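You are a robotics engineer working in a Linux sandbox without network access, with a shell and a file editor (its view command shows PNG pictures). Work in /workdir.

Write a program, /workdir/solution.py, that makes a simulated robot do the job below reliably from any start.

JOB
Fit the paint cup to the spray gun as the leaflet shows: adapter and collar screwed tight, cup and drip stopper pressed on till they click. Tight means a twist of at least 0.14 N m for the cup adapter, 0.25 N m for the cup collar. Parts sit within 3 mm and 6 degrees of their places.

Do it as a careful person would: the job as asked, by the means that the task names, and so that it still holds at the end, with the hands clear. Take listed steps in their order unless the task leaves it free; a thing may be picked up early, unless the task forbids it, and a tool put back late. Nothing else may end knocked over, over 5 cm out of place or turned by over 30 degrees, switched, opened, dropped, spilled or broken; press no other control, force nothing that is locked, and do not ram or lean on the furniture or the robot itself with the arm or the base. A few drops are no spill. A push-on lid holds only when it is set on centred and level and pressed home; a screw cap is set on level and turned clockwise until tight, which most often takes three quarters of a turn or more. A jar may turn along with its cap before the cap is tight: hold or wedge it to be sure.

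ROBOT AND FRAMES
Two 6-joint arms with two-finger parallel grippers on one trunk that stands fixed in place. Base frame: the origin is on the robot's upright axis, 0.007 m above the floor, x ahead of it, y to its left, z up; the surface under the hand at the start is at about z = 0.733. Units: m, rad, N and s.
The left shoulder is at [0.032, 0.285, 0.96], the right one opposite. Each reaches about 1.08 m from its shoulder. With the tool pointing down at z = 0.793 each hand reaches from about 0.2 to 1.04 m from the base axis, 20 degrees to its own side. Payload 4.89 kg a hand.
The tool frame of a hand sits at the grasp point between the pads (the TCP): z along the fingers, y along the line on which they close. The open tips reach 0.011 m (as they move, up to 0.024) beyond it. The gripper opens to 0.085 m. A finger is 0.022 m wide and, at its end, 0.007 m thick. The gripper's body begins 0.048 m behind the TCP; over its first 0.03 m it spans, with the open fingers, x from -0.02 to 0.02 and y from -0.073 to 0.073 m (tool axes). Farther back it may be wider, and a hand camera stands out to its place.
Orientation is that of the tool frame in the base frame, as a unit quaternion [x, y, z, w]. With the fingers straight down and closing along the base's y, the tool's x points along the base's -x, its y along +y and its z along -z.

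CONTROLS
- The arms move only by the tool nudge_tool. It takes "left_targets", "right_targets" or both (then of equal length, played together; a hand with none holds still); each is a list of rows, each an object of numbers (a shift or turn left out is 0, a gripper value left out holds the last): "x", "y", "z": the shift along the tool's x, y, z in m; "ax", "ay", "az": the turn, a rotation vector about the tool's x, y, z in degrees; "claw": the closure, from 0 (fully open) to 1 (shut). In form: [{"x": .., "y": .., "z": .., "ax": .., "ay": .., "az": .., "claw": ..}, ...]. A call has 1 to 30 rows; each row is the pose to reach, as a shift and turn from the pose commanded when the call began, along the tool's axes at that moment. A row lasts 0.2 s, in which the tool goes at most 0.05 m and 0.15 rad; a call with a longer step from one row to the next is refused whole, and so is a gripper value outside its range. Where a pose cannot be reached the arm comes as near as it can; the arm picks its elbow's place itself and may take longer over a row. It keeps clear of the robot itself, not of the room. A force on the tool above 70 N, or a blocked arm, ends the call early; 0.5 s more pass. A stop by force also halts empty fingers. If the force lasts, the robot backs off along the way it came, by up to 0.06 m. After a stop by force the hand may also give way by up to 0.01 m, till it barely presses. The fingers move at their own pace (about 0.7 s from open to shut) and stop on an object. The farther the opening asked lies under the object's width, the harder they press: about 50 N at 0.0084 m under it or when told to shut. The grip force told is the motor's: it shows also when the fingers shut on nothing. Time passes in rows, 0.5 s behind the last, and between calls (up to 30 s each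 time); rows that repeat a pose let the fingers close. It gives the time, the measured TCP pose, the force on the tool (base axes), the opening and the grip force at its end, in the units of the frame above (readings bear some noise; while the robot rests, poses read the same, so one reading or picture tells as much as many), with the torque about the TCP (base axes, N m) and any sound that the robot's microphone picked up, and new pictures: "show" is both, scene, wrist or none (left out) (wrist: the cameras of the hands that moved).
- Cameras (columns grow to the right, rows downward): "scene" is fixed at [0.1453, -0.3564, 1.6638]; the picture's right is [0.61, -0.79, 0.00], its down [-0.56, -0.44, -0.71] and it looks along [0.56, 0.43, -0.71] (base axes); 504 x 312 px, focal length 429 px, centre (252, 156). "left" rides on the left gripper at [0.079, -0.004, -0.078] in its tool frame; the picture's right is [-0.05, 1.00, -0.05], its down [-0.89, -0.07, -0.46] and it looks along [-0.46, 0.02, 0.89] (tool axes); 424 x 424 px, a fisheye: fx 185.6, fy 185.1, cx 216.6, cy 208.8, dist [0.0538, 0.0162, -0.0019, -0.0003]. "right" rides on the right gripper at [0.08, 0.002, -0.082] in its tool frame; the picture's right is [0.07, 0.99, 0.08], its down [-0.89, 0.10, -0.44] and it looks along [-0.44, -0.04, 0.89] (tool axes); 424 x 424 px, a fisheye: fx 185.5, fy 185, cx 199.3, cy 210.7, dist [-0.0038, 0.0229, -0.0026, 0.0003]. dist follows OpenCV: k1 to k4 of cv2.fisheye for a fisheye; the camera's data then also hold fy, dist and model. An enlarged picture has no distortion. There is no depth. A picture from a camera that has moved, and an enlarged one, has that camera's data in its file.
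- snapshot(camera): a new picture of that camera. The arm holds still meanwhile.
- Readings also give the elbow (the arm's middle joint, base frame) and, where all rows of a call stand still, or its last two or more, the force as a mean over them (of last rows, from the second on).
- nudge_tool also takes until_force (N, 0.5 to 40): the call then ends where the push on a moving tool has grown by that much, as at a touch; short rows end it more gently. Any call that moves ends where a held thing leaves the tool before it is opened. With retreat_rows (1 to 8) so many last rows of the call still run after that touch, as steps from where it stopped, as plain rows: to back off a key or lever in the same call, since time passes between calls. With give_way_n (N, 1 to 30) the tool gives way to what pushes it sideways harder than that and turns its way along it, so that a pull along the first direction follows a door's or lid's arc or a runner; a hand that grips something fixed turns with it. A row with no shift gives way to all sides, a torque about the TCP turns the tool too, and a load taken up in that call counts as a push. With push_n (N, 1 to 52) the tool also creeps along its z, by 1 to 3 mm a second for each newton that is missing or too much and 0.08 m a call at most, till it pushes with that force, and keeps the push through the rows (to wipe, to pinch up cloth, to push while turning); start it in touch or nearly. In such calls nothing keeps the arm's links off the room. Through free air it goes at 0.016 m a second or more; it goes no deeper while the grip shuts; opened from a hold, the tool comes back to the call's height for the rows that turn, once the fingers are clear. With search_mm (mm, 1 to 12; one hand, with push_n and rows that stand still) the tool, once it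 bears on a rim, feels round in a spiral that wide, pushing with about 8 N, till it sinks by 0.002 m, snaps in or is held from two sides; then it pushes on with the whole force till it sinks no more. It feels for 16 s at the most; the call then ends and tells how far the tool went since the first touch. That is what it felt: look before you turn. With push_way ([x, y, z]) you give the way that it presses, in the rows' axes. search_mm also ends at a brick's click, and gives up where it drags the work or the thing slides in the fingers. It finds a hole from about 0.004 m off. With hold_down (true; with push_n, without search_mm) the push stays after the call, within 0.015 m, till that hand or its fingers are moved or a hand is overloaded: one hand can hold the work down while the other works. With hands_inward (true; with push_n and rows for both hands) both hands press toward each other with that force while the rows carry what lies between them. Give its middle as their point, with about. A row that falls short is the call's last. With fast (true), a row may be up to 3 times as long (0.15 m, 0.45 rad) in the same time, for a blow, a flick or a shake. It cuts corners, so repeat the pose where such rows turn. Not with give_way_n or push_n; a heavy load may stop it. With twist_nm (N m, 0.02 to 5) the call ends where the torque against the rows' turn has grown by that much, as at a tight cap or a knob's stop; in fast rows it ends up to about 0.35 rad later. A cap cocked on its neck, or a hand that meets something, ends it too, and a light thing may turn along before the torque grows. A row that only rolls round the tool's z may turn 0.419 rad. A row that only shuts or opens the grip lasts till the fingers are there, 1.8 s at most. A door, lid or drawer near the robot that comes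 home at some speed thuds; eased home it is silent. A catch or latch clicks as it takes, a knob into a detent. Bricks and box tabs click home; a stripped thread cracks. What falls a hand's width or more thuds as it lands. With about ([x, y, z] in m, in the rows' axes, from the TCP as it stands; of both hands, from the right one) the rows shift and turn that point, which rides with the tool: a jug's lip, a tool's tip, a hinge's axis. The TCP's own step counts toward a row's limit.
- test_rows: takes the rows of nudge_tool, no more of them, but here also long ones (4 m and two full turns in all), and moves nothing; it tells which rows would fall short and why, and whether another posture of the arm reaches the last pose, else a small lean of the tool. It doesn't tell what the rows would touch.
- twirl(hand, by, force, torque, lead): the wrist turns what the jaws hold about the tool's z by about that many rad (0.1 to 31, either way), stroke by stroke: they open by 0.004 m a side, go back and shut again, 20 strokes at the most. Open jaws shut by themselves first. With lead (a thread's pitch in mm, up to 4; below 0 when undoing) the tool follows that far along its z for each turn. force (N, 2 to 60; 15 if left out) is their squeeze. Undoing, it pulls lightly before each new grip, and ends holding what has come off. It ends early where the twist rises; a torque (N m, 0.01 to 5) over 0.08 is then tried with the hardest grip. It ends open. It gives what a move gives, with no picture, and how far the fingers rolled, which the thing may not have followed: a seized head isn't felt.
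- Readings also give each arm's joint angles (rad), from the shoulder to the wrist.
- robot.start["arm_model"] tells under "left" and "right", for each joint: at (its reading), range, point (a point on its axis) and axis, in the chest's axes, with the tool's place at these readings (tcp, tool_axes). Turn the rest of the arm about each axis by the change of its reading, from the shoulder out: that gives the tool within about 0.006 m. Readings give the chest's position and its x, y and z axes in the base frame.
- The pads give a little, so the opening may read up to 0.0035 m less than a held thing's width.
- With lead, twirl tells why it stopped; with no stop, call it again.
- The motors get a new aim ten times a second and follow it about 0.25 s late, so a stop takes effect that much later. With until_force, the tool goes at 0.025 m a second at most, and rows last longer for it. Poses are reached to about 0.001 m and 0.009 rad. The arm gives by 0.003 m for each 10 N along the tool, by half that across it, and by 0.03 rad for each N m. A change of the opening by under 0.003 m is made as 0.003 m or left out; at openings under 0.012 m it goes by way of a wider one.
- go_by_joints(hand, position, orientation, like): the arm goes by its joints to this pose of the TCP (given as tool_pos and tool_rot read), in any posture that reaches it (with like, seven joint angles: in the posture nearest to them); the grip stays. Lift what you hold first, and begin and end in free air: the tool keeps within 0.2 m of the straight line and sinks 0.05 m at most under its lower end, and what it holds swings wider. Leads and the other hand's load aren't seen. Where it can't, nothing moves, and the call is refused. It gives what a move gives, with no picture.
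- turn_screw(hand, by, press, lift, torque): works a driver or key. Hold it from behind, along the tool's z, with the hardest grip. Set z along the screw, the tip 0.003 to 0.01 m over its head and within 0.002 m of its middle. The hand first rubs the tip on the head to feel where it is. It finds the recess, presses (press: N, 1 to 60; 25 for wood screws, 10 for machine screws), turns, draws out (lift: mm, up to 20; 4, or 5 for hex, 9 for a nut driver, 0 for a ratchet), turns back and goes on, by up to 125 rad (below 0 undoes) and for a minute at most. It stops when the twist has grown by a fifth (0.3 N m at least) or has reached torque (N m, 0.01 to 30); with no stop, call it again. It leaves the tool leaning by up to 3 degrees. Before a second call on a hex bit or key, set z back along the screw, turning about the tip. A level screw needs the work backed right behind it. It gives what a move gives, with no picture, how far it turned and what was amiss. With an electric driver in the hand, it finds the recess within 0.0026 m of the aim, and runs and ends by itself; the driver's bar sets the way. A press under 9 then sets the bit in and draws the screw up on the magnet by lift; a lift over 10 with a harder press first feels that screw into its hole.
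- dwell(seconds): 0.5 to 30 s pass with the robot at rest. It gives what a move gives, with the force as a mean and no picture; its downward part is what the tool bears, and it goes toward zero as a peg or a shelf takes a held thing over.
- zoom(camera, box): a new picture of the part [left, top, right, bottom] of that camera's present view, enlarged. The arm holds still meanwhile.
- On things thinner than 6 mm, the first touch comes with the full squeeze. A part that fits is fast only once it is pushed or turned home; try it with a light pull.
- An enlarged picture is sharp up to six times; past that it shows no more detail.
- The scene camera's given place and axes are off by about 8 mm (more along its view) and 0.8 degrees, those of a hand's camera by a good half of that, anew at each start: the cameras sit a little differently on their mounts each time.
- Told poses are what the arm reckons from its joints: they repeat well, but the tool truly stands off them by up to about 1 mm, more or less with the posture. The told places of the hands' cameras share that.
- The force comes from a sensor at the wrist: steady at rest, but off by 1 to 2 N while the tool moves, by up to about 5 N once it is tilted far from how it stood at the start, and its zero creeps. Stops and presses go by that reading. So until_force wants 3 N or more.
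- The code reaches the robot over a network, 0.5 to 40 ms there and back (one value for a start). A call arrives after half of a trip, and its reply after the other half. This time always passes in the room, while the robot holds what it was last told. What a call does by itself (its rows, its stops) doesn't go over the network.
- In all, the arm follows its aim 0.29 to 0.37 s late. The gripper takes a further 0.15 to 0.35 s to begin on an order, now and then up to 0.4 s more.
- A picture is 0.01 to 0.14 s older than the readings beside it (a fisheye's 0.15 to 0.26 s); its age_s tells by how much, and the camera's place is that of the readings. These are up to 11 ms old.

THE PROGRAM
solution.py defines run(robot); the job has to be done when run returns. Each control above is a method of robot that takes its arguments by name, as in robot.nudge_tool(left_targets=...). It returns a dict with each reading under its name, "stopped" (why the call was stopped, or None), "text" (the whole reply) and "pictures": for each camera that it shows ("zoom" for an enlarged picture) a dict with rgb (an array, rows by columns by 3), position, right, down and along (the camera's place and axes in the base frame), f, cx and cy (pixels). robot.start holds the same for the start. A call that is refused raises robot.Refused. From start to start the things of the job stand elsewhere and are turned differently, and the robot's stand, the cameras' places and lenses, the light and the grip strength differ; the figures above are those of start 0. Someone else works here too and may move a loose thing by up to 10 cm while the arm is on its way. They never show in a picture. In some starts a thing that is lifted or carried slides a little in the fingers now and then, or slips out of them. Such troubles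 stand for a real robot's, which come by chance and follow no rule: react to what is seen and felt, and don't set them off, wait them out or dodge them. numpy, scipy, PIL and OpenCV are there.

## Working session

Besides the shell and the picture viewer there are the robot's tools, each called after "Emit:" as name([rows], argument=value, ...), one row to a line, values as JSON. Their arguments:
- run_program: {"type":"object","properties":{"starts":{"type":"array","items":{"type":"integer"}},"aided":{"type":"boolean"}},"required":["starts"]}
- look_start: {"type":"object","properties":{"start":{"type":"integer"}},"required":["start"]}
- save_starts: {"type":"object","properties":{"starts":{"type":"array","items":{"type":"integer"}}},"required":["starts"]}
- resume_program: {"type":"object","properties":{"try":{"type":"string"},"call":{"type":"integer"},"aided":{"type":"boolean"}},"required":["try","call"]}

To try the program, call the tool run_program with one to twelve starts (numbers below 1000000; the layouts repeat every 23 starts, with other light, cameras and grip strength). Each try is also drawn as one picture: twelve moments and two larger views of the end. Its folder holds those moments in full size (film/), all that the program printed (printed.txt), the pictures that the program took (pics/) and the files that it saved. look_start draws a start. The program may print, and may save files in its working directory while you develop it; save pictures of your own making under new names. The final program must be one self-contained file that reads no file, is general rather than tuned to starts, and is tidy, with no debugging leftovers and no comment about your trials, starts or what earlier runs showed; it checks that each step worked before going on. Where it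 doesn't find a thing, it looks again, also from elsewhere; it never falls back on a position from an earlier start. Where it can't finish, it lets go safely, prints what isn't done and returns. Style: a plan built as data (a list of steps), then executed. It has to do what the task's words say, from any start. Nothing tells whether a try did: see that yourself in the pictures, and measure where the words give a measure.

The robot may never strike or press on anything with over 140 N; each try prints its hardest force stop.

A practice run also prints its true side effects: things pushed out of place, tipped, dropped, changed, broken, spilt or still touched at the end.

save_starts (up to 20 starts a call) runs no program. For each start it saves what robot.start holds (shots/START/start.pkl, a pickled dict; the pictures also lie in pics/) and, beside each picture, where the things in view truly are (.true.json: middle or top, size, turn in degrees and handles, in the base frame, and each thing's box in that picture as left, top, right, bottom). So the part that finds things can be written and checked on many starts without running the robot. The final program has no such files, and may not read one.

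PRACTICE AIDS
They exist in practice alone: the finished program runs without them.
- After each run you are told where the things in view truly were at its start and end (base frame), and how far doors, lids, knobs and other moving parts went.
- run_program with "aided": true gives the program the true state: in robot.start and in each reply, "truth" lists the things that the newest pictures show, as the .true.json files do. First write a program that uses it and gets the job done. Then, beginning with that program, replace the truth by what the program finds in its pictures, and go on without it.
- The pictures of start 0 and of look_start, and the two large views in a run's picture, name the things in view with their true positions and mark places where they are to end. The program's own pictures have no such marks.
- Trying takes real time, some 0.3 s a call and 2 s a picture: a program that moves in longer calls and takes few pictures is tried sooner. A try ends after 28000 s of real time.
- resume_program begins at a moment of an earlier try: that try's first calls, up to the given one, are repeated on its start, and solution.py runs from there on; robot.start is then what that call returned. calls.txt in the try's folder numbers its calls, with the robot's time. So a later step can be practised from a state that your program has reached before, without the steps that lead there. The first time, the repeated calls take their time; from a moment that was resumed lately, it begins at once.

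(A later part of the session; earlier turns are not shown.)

```bash
cd /workdir && cat dev/b_view.py dev/f_find.py
```

```text
# ---------------------------------------------------------------- pictures

def tip_reach(gap):
    """How far the finger tips stand beyond the TCP; they swing on parallel links."""
    return math.sqrt(0.05715 ** 2 - (gap / 2 - 0.005) ** 2) - 0.0329


def gripper_blocks(gap):
    """Corner points of convex blocks that cover the gripper, in the tool frame."""
    tip, half = tip_reach(gap), gap / 2
    outlines = [(0.011, [(y, z) for y in (half, half + 0.0075) for z in (tip - 0.002, tip - 0.038)]),
                (0.007, [(half, tip), (half + 0.008, tip), (half + 0.015, tip - 0.016), (half + 0.02, tip - 0.04),
                         (half, tip - 0.04)]),
                (0.02, [(half + 0.002, tip - 0.04), (half + 0.034, tip - 0.04), (0.075, -0.07), (0.007, -0.09)])]
    blocks = [np.array([(x, side * y, z) for y, z in outline for x in (-width, width)])
              for width, outline in outlines for side in (-1, 1)]
    body = [(x * s, y, z) for x, z in ((0.018, -0.052), (0.038, -0.074), (0.038, -0.09)) for s in (-1, 1)
            for y in (-0.04, 0.04)]
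    return blocks + [np.array(body)]


def sample(image, pixels):
    pixels = np.asarray(pixels, np.float32)
    return cv2.remap(image, pixels[..., 0], pixels[..., 1], cv2.INTER_LINEAR)


def fill_hull(mask, pixels, value):
    hull = cv2.convexHull(np.round(np.clip(pixels, -5000, 5000) * 8).astype(np.int32))
    cv2.fillConvexPoly(mask, hull, value, shift=3)


def grow(mask, pixels):
    """Widen a mask, or narrow it if `pixels` is negative."""
    disc = cv2.getStructuringElement(cv2.MORPH_ELLIPSE, (2 * abs(int(pixels)) + 1,) * 2)
    return (cv2.dilate if pixels > 0 else cv2.erode)(mask.astype(np.uint8), disc) > 0


def filled(mask):
    mask = mask.astype(np.uint8)
    return cv2.drawContours(mask, cv2.findContours(mask, cv2.RETR_EXTERNAL, cv2.CHAIN_APPROX_SIMPLE)[0], -1, 1, -1)


def told_pose(picture):
    axes = np.column_stack([picture["right"], picture["down"], picture["along"]])
    return frame(Rotation.from_matrix(axes).as_matrix(), picture["position"])


class Camera:
    """A hand's fisheye camera: its lens, its told mount and the correction found for that mount."""

    def __init__(self, picture, tool):
        self.focal = np.array([picture["f"], picture["fy"]])
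        self.centre = np.array([picture["cx"], picture["cy"]])
        self.dist = picture["dist"]
        self.size = picture["rgb"].shape[0]
        self.told_mount = inverse(tool) @ told_pose(picture)
        self.correction = np.eye(4)
        self.bench_colour, self.calibrated = None, False

    @property
    def mount(self):
        return self.told_mount @ self.correction

    def box(self, point, radius):
        """The box in the fisheye picture round a ball given in the tool frame."""
        point = apply(inverse(self.mount), point)
        off = math.atan2(norm(point[:2]), point[2])
        bent = off * (1 + sum(k * off ** (2 * i + 2) for i, k in enumerate(self.dist)))
        half = max(self.size / 14, self.focal[0] * math.atan2(radius, norm(point)))
        middle = np.clip(self.centre + self.focal * bent * unit(point[:2]), half, self.size - half)
        return [float(v) for v in (*(middle - half), *(middle + half))]


class View:
    """An enlarged, distortion-free picture from a hand's camera."""

    def __init__(self, picture, camera, gap, distance):
        self.camera, self.gap, self.distance, self.told = camera, gap, distance, told_pose(picture)
        self.focal, self.centre = picture["f"], np.array([picture["cx"], picture["cy"]]) - 0.5
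        self.rgb = cv2.GaussianBlur(np.asarray(picture["rgb"], np.float32), (0, 0), 0.8)
        self.tool = self.told @ inverse(camera.told_mount)

    @property
    def pose(self):
        return self.told @ self.camera.correction

    @property
    def eye(self):
        return self.pose[:3, 3]

    def project(self, points):
        local = apply(inverse(self.pose), points)
        return self.centre + self.focal * local[..., :2] / np.maximum(local[..., 2:], 0.002)

    def rays(self, pixels):
        flat = (np.asarray(pixels, float) - self.centre) / self.focal
        return unit(np.concatenate([flat, np.ones_like(flat[..., :1])], -1) @ self.pose[:3, :3].T)

    def at_height(self, pixels, height):
        ways = self.rays(pixels)
        return self.eye + ways * (height - self.eye[2]) / np.minimum(ways[..., 2:], -0.01)

    def pixels_per_metre(self, point):
        return self.focal / max(apply(inverse(self.pose), point)[2], 0.01)

    def unhidden(self):
        """1 where the picture is not covered by the gripper."""
        mask = np.zeros(self.rgb.shape[:2], np.uint8)
        for block in gripper_blocks(self.gap):
            fill_hull(mask, self.project(apply(self.tool, block)), 1)
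        return (~grow(mask, 5)).astype(np.float32)

    def colours(self):
        """A mask for each colour that matters, judged against the bench's grey."""
        rgb = self.rgb / self.camera.bench_colour
        rgb /= min(np.percentile(np.r_[rgb[rgb > 0.75], 1], 30), 1.2)
        red, green, blue = np.moveaxis(rgb, -1, 0)
        grey = rgb.mean(-1)
        plain = np.ptp(rgb, axis=-1) < 0.2 * grey + 0.06
        scale, log = min(MM * self.focal / self.distance, 6), np.log(grey + 0.1)
        detail = abs(cv2.GaussianBlur(log, (0, 0), 0.3 * scale) - cv2.GaussianBlur(log, (0, 0), 1.5 * scale))
        glinting = cv2.GaussianBlur(np.minimum(detail, 0.08), (0, 0), 1.5 * scale) > 0.028
        masks = {"yellow": (np.minimum(red, green) > 1.8 * blue + 0.05) & (green > 0.65 * red),
                 "red": red > 1.9 * np.maximum(green, blue) + 0.05,
                 "green": green > 1.2 * np.maximum(red, blue) + 0.015,
                 "blue": blue > 1.5 * np.maximum(red, green) + 0.05,
                 "white": plain & (grey > 1.25),
                 "black": plain & (grey < 0.45),
                 "steel": plain & (glinting | (grey < 0.6))}
        masks = {name: filled(mask) for name, mask in masks.items()}
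        masks["steel"] = grow(grow(masks["steel"] & plain, -1 - 4 * scale), 1 + 3 * scale)
        masks["bench"] = plain & (grey > 0.55) & (grey < 1.3)
        masks["bare"] = masks["bench"] & (grey < 1.17)
        return {name: mask.astype(np.float32) for name, mask in masks.items()}

    def from_above(self, grid):
        """The picture laid onto a grid of points, and where that is valid."""
        pixels = self.project(grid)
        return sample(self.rgb, pixels), sample(self.unhidden, pixels) > 0.99


def plane_grid(middle, half_sides, step):
    x, y = (np.arange(-half, half, step) for half in half_sides)
    return middle + np.stack([*np.meshgrid(x, y), np.zeros((len(y), len(x)))], -1)


# ---------------------------------------------------------------- calibration

def bench_texture(view, grid):
    """The scuffs of the bare bench as seen from above, and where the bench is bare."""
    rgb, valid = view.from_above(grid)
    log = np.log(cv2.GaussianBlur(rgb, (0, 0), 1.3) + 5)
    log -= np.median(log[valid], axis=0)
    grey = log.mean(-1)
    bare = grow(valid & (abs(grey) < 0.4) & (np.ptp(log, axis=-1) < 0.25), -8).astype(np.float32)
    smooth = cv2.GaussianBlur(grey * bare, (0, 0), 6) / (cv2.GaussianBlur(bare, (0, 0), 6) + 1e-3)
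    return (grey - smooth) * bare, bare


def peak_offset(before, at, after):
    return 0.5 * (after - before) / np.maximum(2 * at - before - after, 1e-9)


def track_marks(views, spot, search):
    """Pixels (mark, view, 2) of the bench's marks round a spot; NaN where a mark was not found."""
    half = 22
    grid = plane_grid(spot, (0.16, 0.16), 0.6 * MM)
    maps = [bench_texture(view, grid) for view in views]
    tracks = []
    for first in range(0, len(views), 2):
        texture, bare = maps[first]
        allowed = np.zeros(bare.shape, np.uint8)
        edge = half + search + 1
        allowed[edge:-edge, edge:-edge] = grow(bare, -half)[edge:-edge, edge:-edge]
        corners = cv2.goodFeaturesToTrack(texture, 40, 0.01, 18, mask=allowed, blockSize=21)
        for x, y in [] if corners is None else corners[:, 0].astype(int):
            patch = texture[y - half:y + half + 1, x - half:x + half + 1]
            track = np.full((len(views), 2), np.nan)
            for i, (other, other_bare) in enumerate(maps):
                score = cv2.matchTemplate(other[y - edge + 1:y + edge, x - edge + 1:x + edge], patch,
                                          cv2.TM_CCOEFF_NORMED)
                _, best, _, (u, v) = cv2.minMaxLoc(score)
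                if best > 0.65 and 0 < min(u, v) and max(u, v) < 2 * search and other_bare[y, x]:
                    fine = [peak_offset(*score[v, u - 1:u + 2]), peak_offset(*score[v - 1:v + 2, u]), 0]
                    track[i] = views[i].project(grid[y + v - search, x + u - search] + 0.6 * MM * np.array(fine))
            if np.isfinite(track[:, 0]).sum() >= 3:
                tracks.append(track)
    return np.array(tracks)


def find_edges(image, pixels, normals, reach):
    """Along each normal, the offset at which the image falls most steeply, and that fall."""
    stride = max(1.0, reach / 12)
    offsets = stride * np.arange(-math.ceil(reach / stride) - 2, math.ceil(reach / stride) + 3)
    along = normals[:, ::-1] * [1, -1]
    lines = np.mean([sample(image, (pixels + k * along)[:, None] + normals[:, None] * offsets[:, None])
                     for k in (-1.5, 0, 1.5)], axis=0)
    fall = lines[:, :-2] - lines[:, 2:]
    best = 1 + np.argmax(fall[:, 1:-1] * (1 - 0.5 * (offsets[2:-2] / offsets[-1]) ** 2), axis=1)
    before, at, after = (fall[np.arange(len(best)), best + k] for k in (-1, 0, 1))
    return offsets[best + 1] + stride * np.clip(peak_offset(before, at, after), -1, 1), at


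def image_normals(view, points, tangents):
    along = unit(view.project(points + 0.2 * MM * tangents) - view.project(points))
    return along[:, ::-1] * [1, -1]


def pad_edges(view, side):
    """Points on the edges of one open finger's pad (base frame), with the pixels and normals where they show."""
    tip, face = 0.011, view.gap / 2
    rows = [((x, face, tip), (1, 0, 0), (0, 0, 1)) for x in np.linspace(-0.006, 0.006, 12)]
    for z in tip - np.linspace(0.008, 0.032, 10):  # a point, the edge's way, and the way to its brighter side
        rows += [((-0.011, face, z), (0, 0, 1), (-1, 0, 0)), ((0.011, face + 0.00145, z), (0, 0, 1), (0, 1, 0))]
    points, tangents, brighter = np.moveaxis(np.array(rows) * [1, side, 1] @ view.tool[:3, :3].T, 1, 0)
    points = points + view.tool[:3, 3]
    normals = image_normals(view, points, tangents)
    normals *= np.sign(((view.project(points + MM * brighter) - view.project(points)) * normals).sum(1))[:, None]
    grey = view.rgb.mean(-1)
    log = np.log(cv2.GaussianBlur(grey, (0, 0), 1.5) + 4)
    shifts = np.mgrid[-14:14:0.7, -14:14:0.7, -30:30:1.5].reshape(3, -1).T * MM @ view.pose[:3, :3].T
    scores = []
    for some in np.array_split(shifts, 8):
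        pixels = view.project(points + some[:, None])
        dark, bright = sample(log, pixels - 3 * normals), sample(log, pixels + 3 * normals)
        scores.append((np.clip(bright - dark, -0.6, 0.6) * (np.minimum(dark, bright) > 1.3)).mean(1))
    return points, normals, shifts, np.concatenate(scores)


def measure_pads(view):
    """Find both pads in a view of the open fingers: their edge points, with pixels and normals."""
    sides = [pad_edges(view, side) for side in (-1, 1)]
    points, normals = (np.concatenate([side[i] for side in sides]) for i in (0, 1))
    score = (sides[0][3] + sides[1][3]) / 2
    pixels = view.project(points + sides[0][2][np.argmax(score)])
    offsets, fall = find_edges(-view.rgb.mean(-1), pixels, normals, 4)
    note('   pad score', score.max(), (fall > 4).mean())  #DBG
    return [a[fall > 4] for a in (points, pixels + offsets[:, None] * normals, normals)]


def calibrate(camera, views, pad_views, spot):
    """Correct the camera's mount so that it sees the pads in place and all views agree on the bench's marks.

    Gives the bench's height."""
    spot, guess = np.array(spot), np.zeros(6)
    camera.bench_colour = np.median([view.rgb for view in views], axis=(0, 1, 2))
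    pads = [(view, *measure_pads(view)) for view in pad_views]

    def pad_misses(values):
        camera.correction = frame(rotation(values[:3] * 0.006), values[3:] * 0.006)
        misses = [((view.project(points) - pixels) * normals).sum(1) for view, points, pixels, normals in pads]
        return np.r_[np.concatenate(misses) / 0.25, values]

    guess = least_squares(pad_misses, guess, loss="soft_l1").x
    note('   pads', (guess[:3]*.006/DEG).round(2), (guess[3:]*6).round(2), np.median(abs(pad_misses(guess)))*.25)  #DBG
    for search in (40, 8):
        tracks = track_marks(views, spot, search)
        if len(tracks) < 8:
            raise Setback("too few marks on the bench to calibrate a camera")
        found = np.isfinite(tracks[..., 0])
        tracks = np.nan_to_num(tracks)

        def intersect():
            eyes = np.array([view.eye for view in views])
            ways = np.stack([view.rays(tracks[:, i]) for i, view in enumerate(views)], 1)
            across = (np.eye(3) - ways[..., None] * ways[..., None, :]) * found[..., None, None]
            marks = np.linalg.solve(across.sum(1), (across @ eyes[..., None]).sum(1))[..., 0]
            return marks, (across @ unit(marks[:, None] - eyes)[..., None])[..., 0] / 0.0015

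        guess = least_squares(lambda v: np.r_[pad_misses(v), intersect()[1][found].ravel()], guess, loss="soft_l1").x
        pad_misses(guess)
        marks, misses = intersect()
        good = norm(misses).max(1) < 2.5
        if good.sum() < 6:
            raise Setback("the views of the bench do not agree")
        spot[2] = np.median(marks[good, 2])
        note('   cal', len(tracks), good.sum(), found.sum(0), 'med', round(np.median(norm(misses)[found])*.5,3), (guess[:3]*.006/DEG).round(2), (guess[3:]*6).round(2), 'z', spot[2].round(5), np.std(marks[good,2]).round(5), np.median(abs(pad_misses(guess)))*.25)  #DBG
    return spot[2]


# ---------------------------------------------------------------- finding things

ALONG_BENCH = np.eye(3)[:2]
GUN_HEIGHT = 129.6  # of the inlet's top over the bench; places count from there, in mm: to the nozzle, its left, up
GUN_MARKS = (("blue", (26, 0, -35)), ("blue", (-67, 0, -8)), ("yellow", (48, 0, -33)), ("red", (-81, 27, -56)))
GUN_BLOCKS = ((10, 58, -18, 18, -16), (-28, 10, -11, 11, -15), (-83, -28, -11, 11, 8), (-102, -40, -20, 20, -35),
              (-94, -68, 0, 36, -44), (-112, 58, -47, 47, -127))  # rear, front, right, left, top


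def surroundings(view, body):
    """The window of a view round a body, and each pixel's distance from the body's outline (NaN if hidden)."""
    inside, scale = body.silhouette(view), view.pixels_per_metre(body.middle)
    (x, y, width, height), margin = cv2.boundingRect(inside), math.ceil(7 * MM * scale)
    window = np.s_[max(y - margin, 0):y + height + margin, max(x - margin, 0):x + width + margin]
    away = cv2.distanceTransform(1 - inside[window], cv2.DIST_L2, 3) / scale
    return window, np.where(view.unhidden[window], away, np.nan)


def likeness(body, views):
    """How well the body's colour fills its outline, with bare bench round it: near 1 if the part is there."""
    scores = []
    for view in views:
        if sample(view.unhidden, [view.project(body.rings(4)).reshape(-1, 2)]).mean() < 0.8:
            continue
        window, away = surroundings(view, body)
        own, bench = view.colours[body.shape.colour][window], view.colours["bench"][window]
        ring = (away > 1.5 * MM) & (away < 7 * MM)
        scores.append(own[away == 0].mean() - 0.7 * own[ring].mean() - 0.4 * (1 - bench[ring].mean()))
    return sum(scores) / (len(scores) + 0.2)


def patches(view, shape):
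    """The pixels at which a patch of the part's colour, and of about its size, stands out from the bench."""
    shrink = max(1.0, math.sqrt(shape.radius * shape.height / 2) * MM * view.focal / view.distance / 6)
    own, bench = (cv2.resize(view.colours[name] * view.unhidden, None, fx=1 / shrink, fy=1 / shrink,
                             interpolation=cv2.INTER_AREA) for name in (shape.colour, "bench"))
    contrast = cv2.GaussianBlur(own, (0, 0), 4) - cv2.GaussianBlur(own, (0, 0), 10)
    peaks = (contrast > 0.25) & (contrast == cv2.dilate(contrast, np.ones((9, 9))))
    return (np.argwhere(peaks & (cv2.blur(bench, (27, 27)) > 0.3))[:, ::-1] + 0.5) * shrink - 0.5


def centred(body, view):
    """The body shifted along the bench onto the patch of its colour."""
    window, away = surroundings(view, body)
    inside, patch = np.argwhere(away == 0), np.argwhere((away < 7 * MM) & (view.colours[body.shape.colour][window] > 0))
    if not (len(inside) and len(patch)):
        return body
    pixel = view.project(body.middle) + (patch.mean(0) - inside.mean(0))[::-1]
    return body.moved(frame(origin=view.at_height(pixel, body.middle[2]) - body.middle))


def sightings(shape, views, bench, size):
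    """The ways in which the part may be resting on the bench, as (likeness, body), the best first."""
    found = []
    for view in views:
        for pixel, tilt in itertools.product(patches(view, shape), shape.tilts):
            height = shape.resting(bench * UP, tilt, 0, size).middle[2]
            spot = np.r_[view.at_height(pixel, height)[:2], bench]
            bodies = [centred(shape.resting(spot, tilt, heading * DEG, size), view)
                      for heading in range(0, 360 if tilt % 180 else 1, 20)]
            best = max(bodies, key=lambda body: likeness(body, [view]))
            found.append((likeness(best, views), best))
    return sorted(found, key=lambda item: -item[0])


def recognise(shape, views, bench, size):
    """The part as it rests on the bench in close views, or None if it is not there."""
    rivals, results = {}, []
    for _, body in sightings(shape, views, bench, size):
        rivals.setdefault(round(angle(body.axis, UP) / DEG), body)
    for tilt, rival in rivals.items():
        for turn in range(0, 360 if tilt % 180 else 1, 45):
            body = rival.moved(turned(np.eye(4), turn * DEG * UP, rival.middle))
            free = freedoms([*(4 * MM * ALONG_BENCH), 0.5 * MM * UP], [0.3 * UP, 0.03 * np.cross(UP, body.axis)], 0.01)
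            body, support = fit(body, views, free, (3, 2, 1.5, 1, 0.6))
            results.append((support + likeness(body, views) / 2 + 0.05 * (tilt == 0), body))
            note('   rival', results[-1][0], support, body)  #DBG
    score, body = max(results, key=lambda result: result[0], default=(0, None))
    return body if score > 0.72 else None


def recognise_fitted(seat, views):
    """The part in or above its seat on the gun, or None if it is not there."""
    free = freedoms([*(0.5 * MM * ALONG_BENCH), 3 * MM * UP], 0.02 * len(views) ** 2 * ALONG_BENCH, 0.005)
    results = []
    for rise in (0, -4, 4, 8, 12, 16):
        body = replace(seat, shape=seat.shape.showing, foot=seat.at(rise))
        body, support = fit(body, views, free)
        colour = np.mean([view.colours[seat.shape.colour][(body.silhouette(view) * view.unhidden) > 0].mean()
                          for view in views])
        results.append((support + 0.3 * colour, replace(body, shape=seat.shape)))
        note('   perch', rise, support, colour, (body.middle - seat.middle) / MM, angle(body.axis, UP) / DEG)  #DBG
    score, body = max(results, key=lambda result: result[0])
    return body if score > 0.56 else None


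def colour_share(views, colour, points):
    """For each point, the share of the views in which it has the colour."""
    pixels = [view.project(points) for view in views]
    masks = [cv2.GaussianBlur(view.colours[colour], (0, 0), 4 * MM * view.focal / view.distance) for view in views]
    return sum(map(sample, masks, pixels)) / (1 + sum(map(sample, (view.unhidden for view in views), pixels)))


def find_gun(views, grid, size):
    """The gun's frame (at the inlet's top, x to the nozzle), by its coloured parts over a grid on the bench."""
    marks = np.array([place for _, place in GUN_MARKS]) * size * MM
    caps = grid + UP * (GUN_HEIGHT * size * MM + marks[0, 2])
    caps = caps.reshape(-1, 3)[np.argsort(colour_share(views, "blue", caps), axis=None)[-400:]]
    turns = np.array([rotation(heading * DEG * UP) for heading in range(0, 360, 2)])
    inlets = caps[:, None] - turns @ marks[0]
    score = sum(colour_share(views, colour, inlets + turns @ mark) for (colour, _), mark in zip(GUN_MARKS, marks))
    cap, turn = np.unravel_index(np.argmax(score), score.shape)
    note('   gun', score.max(), inlets[cap, turn], 2 * turn)  #DBG
    return frame(turns[turn], inlets[cap, turn]) if score.max() > 1.2 else None


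def find_inlet(views, near, size):
    """The gun's inlet near a point, by its dark bore in a bright rim. Gives it and the share of its edges seen."""
    tops = near + np.mgrid[-15:15, -15:15, -16:16:2].reshape(3, -1).T * MM
    spokes = np.array([level(turn * DEG) for turn in range(0, 360, 30)]) * INLET.bore * size * MM
    score = 0
    for view in views:
        grey = np.log(view.rgb.mean(-1) / view.camera.bench_colour.mean() + 0.15)
        bore, rim = (sample(grey, view.project(tops[:, None] + share * spokes)) for share in (0.6, 1.25))
        score += np.minimum(rim - bore, 1).mean(1)
    inlet = Body(INLET, tops[np.argmax(score)] - UP * INLET.height * size * MM, UP, size)
    return fit(inlet, views, freedoms(shifts=2 * MM * np.eye(3), growth=0.03), (1, 0.6, 0.4))


def columns(tops, bench, step):
    """Points that fill the space from the bench up to each of the tops."""
    points = (tops[:, None] - UP * np.arange(0, 0.3, step)[:, None]).reshape(-1, 3)
    return points[points[:, 2] > bench]


def gun_points(gun, bench, size):
    tops = [(u, v, top) for rear, front, right, left, top in GUN_BLOCKS
            for u in np.linspace(rear, front, (front - rear) // 3) for v in np.linspace(right, left, (left - right) // 3)]
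    return columns(apply(gun, np.array(tops) * size * MM), bench, 6 * MM)


def find_clutter(views, grid, known):
    """Points that fill whatever else stands on the bench. What is broad is taken to be tall."""
    bare, strange = np.zeros((2, *grid.shape[:2]), bool)
    for view in views:
        pixels = view.project(grid)
        seen, bench = sample(view.unhidden, pixels) > 0.99, sample(view.colours["bare"], pixels) > 0.5
        ways = known - view.eye
        shadows = cKDTree(view.eye + ways * (grid[0, 0, 2] - view.eye[2]) / np.minimum(ways[:, 2:], -0.01))
        bare |= grow(grow(seen & bench, -1), 1)
        strange |= seen & ~bench & np.isinf(shadows.query(grid, distance_upper_bound=0.012)[0])
    beyond_front_edge = np.cumsum(bare, axis=1) > 3
    things = grow(grow(strange & ~bare & beyond_front_edge, -1), 1)
    tall = grow(grow(grow(things, 2), -9), 7) & (grid[..., 0] > known[:, 0].min())
    tops = grid + UP * np.where(tall, 0.27, 0.055)[..., None]
    return columns(tops[::2, ::2][grow(things | tall, 1)[::2, ::2]], grid[0, 0, 2], 0.015)
```

```bash
cd /workdir && cat dev/x_log.py mkres.py dev/off.py tmp/drop.py tmp/plan.py tmp/drops.py; ls runs | tail -30
```

```text
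# ---------------------------------------------------------------- development only
import pickle, builtins, sys, time, traceback
np.set_printoptions(precision=4,suppress=True,linewidth=200)
_out=open('log.txt','w'); _pics=open('views.pkl','wb'); _T=[0,0,0]
def _fmt(a):
    if isinstance(a,Body): return f'<{a.shape.name.split()[1]} {(a.foot*1000).round(1)} ax {a.axis.round(3)} x{a.size:.3f}>'
    if isinstance(a,(float,np.floating)): return f'{a:.4g}'
    if isinstance(a,(list,tuple)): return '['+', '.join(_fmt(x) for x in a)+']'
    return str(a)
class _P(pickle.Pickler):
    def persistent_id(s,o):
        if isinstance(o,Shape): return ('shape',o.name)
        if isinstance(o,_Counted): return ('robot',0)
        if isinstance(o,View): return ('none',0)
        if isinstance(o,dict) and 'text' in o and 'time' in o: return ('reply',0)
        if isinstance(o,type) and globals().get(o.__name__) is o and o.__name__ in ('Cell','Hand','Arm','Camera','Body'): return ('class',o.__name__)
def note(*a):
    builtins.print(f'{_T[0]:6.1f} c{_T[2]} v{_T[1]-1}',*[_fmt(x) for x in a],file=_out,flush=True)
    if a[0]=='STEP':
        with open(f'state{_T[2]}.pkl','wb') as f: _P(f).dump((a[1],sys._getframe(1).f_locals['cell']))
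def print(*a): builtins.print(*a); note('PRINT',*a)
def note_reply(h):
    _T[0]=h.reply['time']
    for l in h.reply['text'].split('\n'):
        if not l.startswith(('time','left_','right_','chest')) and 'asked' not in l and 'joints allow' not in l: note('  !',l[:230])
def keep(**d): pickle.dump(d,_pics); _pics.flush()
def _plain(b): return None if b is None else (b.shape.name,b.foot,b.axis,b.size)
_view_init=View.__init__
def _logged(self,picture,camera,gap,distance):
    _view_init(self,picture,camera,gap,distance); f=sys._getframe(1); h=f.f_locals.get('self')
    tag=[x.name for x in traceback.extract_stack()[:-2] if not x.name.startswith('<')][-1]
    self.number=_T[1]; _T[1]+=1
    keep(kind='view',picture=dict(picture),hand=h.name,gap=gap,tag=tag,point=f.f_locals.get('point'),camera=dict(camera.__dict__),load=_plain(h.load),time=_T[0],truth=dict(_TRUE))
View.__init__=_logged
_fit=fit
def fit(body,views,*a,**k):
    r=_fit(body,views,*a,**k); keep(kind='fit',views=[v.number for v in views],before=_plain(body),after=_plain(r[0]),support=r[1]); return r
_TRUE={}
def truth_of(_,b):
    t=_TRUE.get(b.shape.name)
    return '' if t is None else f"(true {((np.array(t['centre'])-b.middle)*1000).round(1)} tilt {t['tilt']}/{angle(b.axis,UP)/DEG:.0f})"
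def _att(p):
    x=np.cross(p[:3,1],-UP); h=math.atan2(x[1],x[0])
    return f'(h {h/DEG%360:.0f} lean {math.atan2(p[:3,2]@level(h),-p[2,2])/DEG:.0f} roll {math.asin(p[2,1])/DEG:.0f})'
class _Counted:
    def __init__(s,r): s.r=r; s.start=r.start; s.Refused=r.Refused
    def __getattr__(s,n):
        def call(**k):
            r=getattr(s.r,n)(**k); _T[2]+=1
            if n=='zoom': _TRUE.clear(); _TRUE.update({t['name']:t for t in r.get('truth') or []})
            return r
        return call
_run=run
def run(robot):
    t=time.process_time()
    try: _run(_Counted(robot))
    finally: note('cpu',time.process_time()-t)
# mkres.py run call [extra.py] : build a solution that goes on from the state saved at that STEP
import sys,zlib,base64,os
b=base64.b85encode(zlib.compress(open(f'runs/{sys.argv[1]}/state{sys.argv[2]}.pkl','rb').read())).decode()
open('tmp/res.py','w').write(f'''
import zlib,base64,io
_Cell=Cell
class _Resumed:
    park=Cell.park
    def __new__(c,robot):
        class U(pickle.Unpickler):
            def persistent_load(s,p): return dict(shape=lambda:[x for x in PARTS if x.name==p[1]][0],robot=lambda:robot,none=lambda:None,reply=lambda:robot.start,**{{'class':lambda:_Cell if p[1]=='Cell' else globals()[p[1]]}})[p[0]]()
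        text,cell=U(io.BytesIO(zlib.decompress(base64.b85decode({b!r})))).load()
        PLAN[:]=PLAN[[s.text for s in PLAN].index(text):][:STEPS]
        return cell
Cell=_Resumed; STEPS={os.environ.get("STEPS",99)}
'''+(open(sys.argv[3]).read() if len(sys.argv)>3 else ''))
os.system('./build.sh dev tmp/res.py')
import pickle,glob,sys,os,time,json
sys.path.insert(0,'/workdir')
from mont import mont
VERB=[False]
def note(*a):
    if VERB[0]: print(*[_fmt(x) for x in a])
def note_reply(h): pass
def truth_of(*a): return ''
def _att(p):
    x=np.cross(p[:3,1],-UP); h=math.atan2(x[1],x[0])
    return f'(h {h/DEG%360:.0f} lean {math.atan2(p[:3,2]@level(h),-p[2,2])/DEG:.0f} roll {math.asin(p[2,1])/DEG:.0f})'
for _f in sorted(glob.glob('/workdir/dev/[a-m]_*.py')): exec(compile(open(_f).read(),_f,'exec'))
np.set_printoptions(precision=4,suppress=True,linewidth=200)
def _fmt(a):
    if isinstance(a,Body): return f'<{a.shape.name.split()[1]} {(a.foot*1000).round(1)} ax {a.axis.round(3)} x{a.size:.3f}>'
    if isinstance(a,(float,np.floating)): return f'{a:.4g}'
    if isinstance(a,(list,tuple)): return '['+', '.join(_fmt(x) for x in a)+']'
    return str(a)
SH={s.name:s for s in PARTS+(INLET,)}
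def unplain(b): return None if b is None else Body(SH[b[0]],*b[1:])
def load(run):
    f=open(f'/workdir/runs/{run}/views.pkl','rb'); V=[]; F=[]; cams={}
    while True:
        try: d=pickle.load(f)
        except Exception: break
        if d['kind']=='view':
            c=cams.setdefault(d['hand'],Camera.__new__(Camera)); c.__dict__.update(d['camera'])
            v=View(d['picture'],c,d['gap'],norm(d['point']-d['picture']['position'])); v.tag=d['tag']; v.hand=d['hand']; v.point=d['point']; v.load=unplain(d['load']); v.number=len(V); v.time=d['time']; v.truth=d.get('truth'); V.append(v)
        else: F.append(d)
    for h,c in cams.items():
        if getattr(c,'bench_colour',None) is None: c.bench_colour=np.median([v.rgb for v in V if v.hand==h][:12:2],axis=(0,1,2))
    cor=pickle.load(open('/workdir/tmp/cor0.9.pkl','rb'))
    for h,c in cams.items(): c.correction=cor.get((run,h),c.correction)
    return cams,V,F
def truth(s):
    T={}
    for f in glob.glob(f'/workdir/shots/{s%23}/pics/*.true.json'):
        j=json.load(open(f)); j=j if isinstance(j,list) else j.get('things',j)
        for t in j: T[t['name']]=t
    return T
def draw(v,b,im=None,col=(0,255,255),k=1):
    if im is None: im=cv2.resize((255*(np.clip(v.rgb,0,255)[...,::-1]/255.)**0.7).astype(np.uint8),None,fx=k,fy=k,interpolation=cv2.INTER_CUBIC)
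    if b is None: return im
    for P,N in (contour(v,b),bore_rim(v,b)):
        for p in v.project(P): cv2.circle(im,tuple(np.round(np.clip((p+.5)*k-.5,-9999,9999)*8).astype(int)),6,col,-1,cv2.LINE_AA,3)
    return im
def true_bodies(s,z):
    T=truth(s); B={}; k=SIZES.get(s%23,1)
    for sh in PARTS:
        if sh.name not in T: continue
        t=T[sh.name]; c=np.array(t['centre'])
        if t['tilt']<45: B[sh]=Body(sh,np.r_[c[:2],z],UP,k)
        else:
            ax=level(t['yaw']*DEG); B[sh]=Body(sh,np.r_[c[:2],z+sh.radius*k*MM]-ax*sh.height*k*MM/2,ax,k)
    return B
SIZES={s:max(truth(s)['paint cup']['size'])/.0751 for s in range(19) if 'paint cup' in truth(s)}
def bench_of(run): return np.mean([float(l.split(' z ')[1].split()[0]) for l in open(f'/workdir/runs/{run}/log.txt') if ' cal ' in l][1::2])

# stress test: open the fingers somewhere on the way, once for some of the parts
_follow=Hand.follow; _dropped=set(); _rng=[]
def _dropping(self,poses,gap=None):
    if not _rng: _rng.append(np.random.default_rng(int(abs(self.pose[0,3])*1e6)+SEED))
    if self.load and self.load.shape not in _dropped and sys._getframe(1).f_code.co_name=='travel':
        _dropped.add(self.load.shape)
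        if _rng[0].random()<SHARE:
            k=int(_rng[0].integers(0,len(poses))); _nt=self.robot.nudge_tool; n=[0]; shape=self.load.shape
            class R:
                def nudge_tool(s,**kw):
                    rows=kw[self.name+'_targets']
                    for r in rows:
                        if n[0]>=k: r['claw']=float(np.interp(self.load.width+0.006,*OPENINGS))
                        n[0]+=1
                    return _nt(**kw)
            robot,self.robot=self.robot,R()
            try: _follow(self,poses[:k+6],gap)
            finally: self.robot=robot; note('DROP',shape.name,k,len(poses),self.held)
            self.set_gap(0.0); raise Setback('dropped for the test')
    return _follow(self,poses,gap)
Hand.follow=_dropping; SHARE=0.55; SEED=0
exec(open('dev/off.py').read())
class R: pass
def mkcell(s):
    r=R(); r.start=pickle.load(open(f'shots/{s}/start.pkl','rb')); cell=Cell(r)
    cams,V,F=load(f'024_start{s}'); cell.bench=bench_of(f'024_start{s}'); cell.views=[v for v in V if v.tag=='survey']
    cell.survey=lambda:None
    def mi(hand,near): hand.inlet=near.copy()
    cell.measure_inlet=mi; look_round(cell,None); return cell
if __name__=='__main__':
  for s in map(int,sys.argv[1:]):
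    VERB[0]=False; cell=mkcell(s); VERB[0]=True; print('==',s,cell.gun[:3,3],cell.size)
    for st in PLAN[1:]:
        t=time.time(); print(st.part.name.split()[1][:5],end=' ')
        try:
            if st.act is set_on: plan_carry(cell,cell.loose[st.part],cell.seat(st.part,st.height))
            elif st.act is press_home: plan_press(cell,cell.seat(st.part,st.height),0.04 if st.part is CUP else .002)
            else: plan_screwing(cell,cell.seat(st.part,st.height+3),cell.fitted.get(st.steadied))
        except Setback as e: print('FAIL',e)
        if time.time()-t>3: print('    slow',round(time.time()-t))
        cell.loose.pop(st.part,None); cell.fitted[st.part]=cell.seat(st.part,st.height)
import re,sys,glob,numpy as np,pickle
np.set_printoptions(precision=0,suppress=True)
def vec(s): return np.array([float(x) for x in s.split()])
for d in sorted(glob.glob(f'runs/{sys.argv[1]}_start*')):
    cur=None; z=740
    for l in open(d+'/log.txt'):
        t=float(l.split()[0])
        if ' there ' in l: tp=t
        if m:=re.search(r'located <(\w+) \[(.*?)\] ax \[(.*?)\](.*)',l):
            if cur: print(cur[0],'-> rolled',round(np.linalg.norm((vec(m[2])-cur[1])[:2])),vec(m[2])[:2],re.search(r'(tilt.*|$)',m[4])[1],'t',round(t-cur[2])); cur=None
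            last=(m[1],vec(m[2]))
        if m:=re.search(r'DROP .* (\d+) (\d+) <(\w+) \[(.*?)\]',l): cur=(f'{d[14:]} test {m[3]} {m[1]}/{m[2]} h{vec(m[4])[2]-z:.0f}',vec(m[4]),t)
        if 'PRINT' in l and 'held thing' in l: cur=(f'{d[14:]} NATURAL {last[0]} {t-tp:.1f}s after close',last[1],t)
    if cur: print(cur[0],'lost')
024_start8
024_start9
025_start0
025_start3
025_start6
026_start0
027_start0
027_start1
027_start10
027_start12
027_start14
027_start2
027_start3
027_start4
027_start5
027_start8
028_start4
029_start3
030_start10
030_start11
030_start12
030_start13
030_start15
030_start16
030_start17
030_start18
030_start19
030_start2
030_start7
030_start9
```

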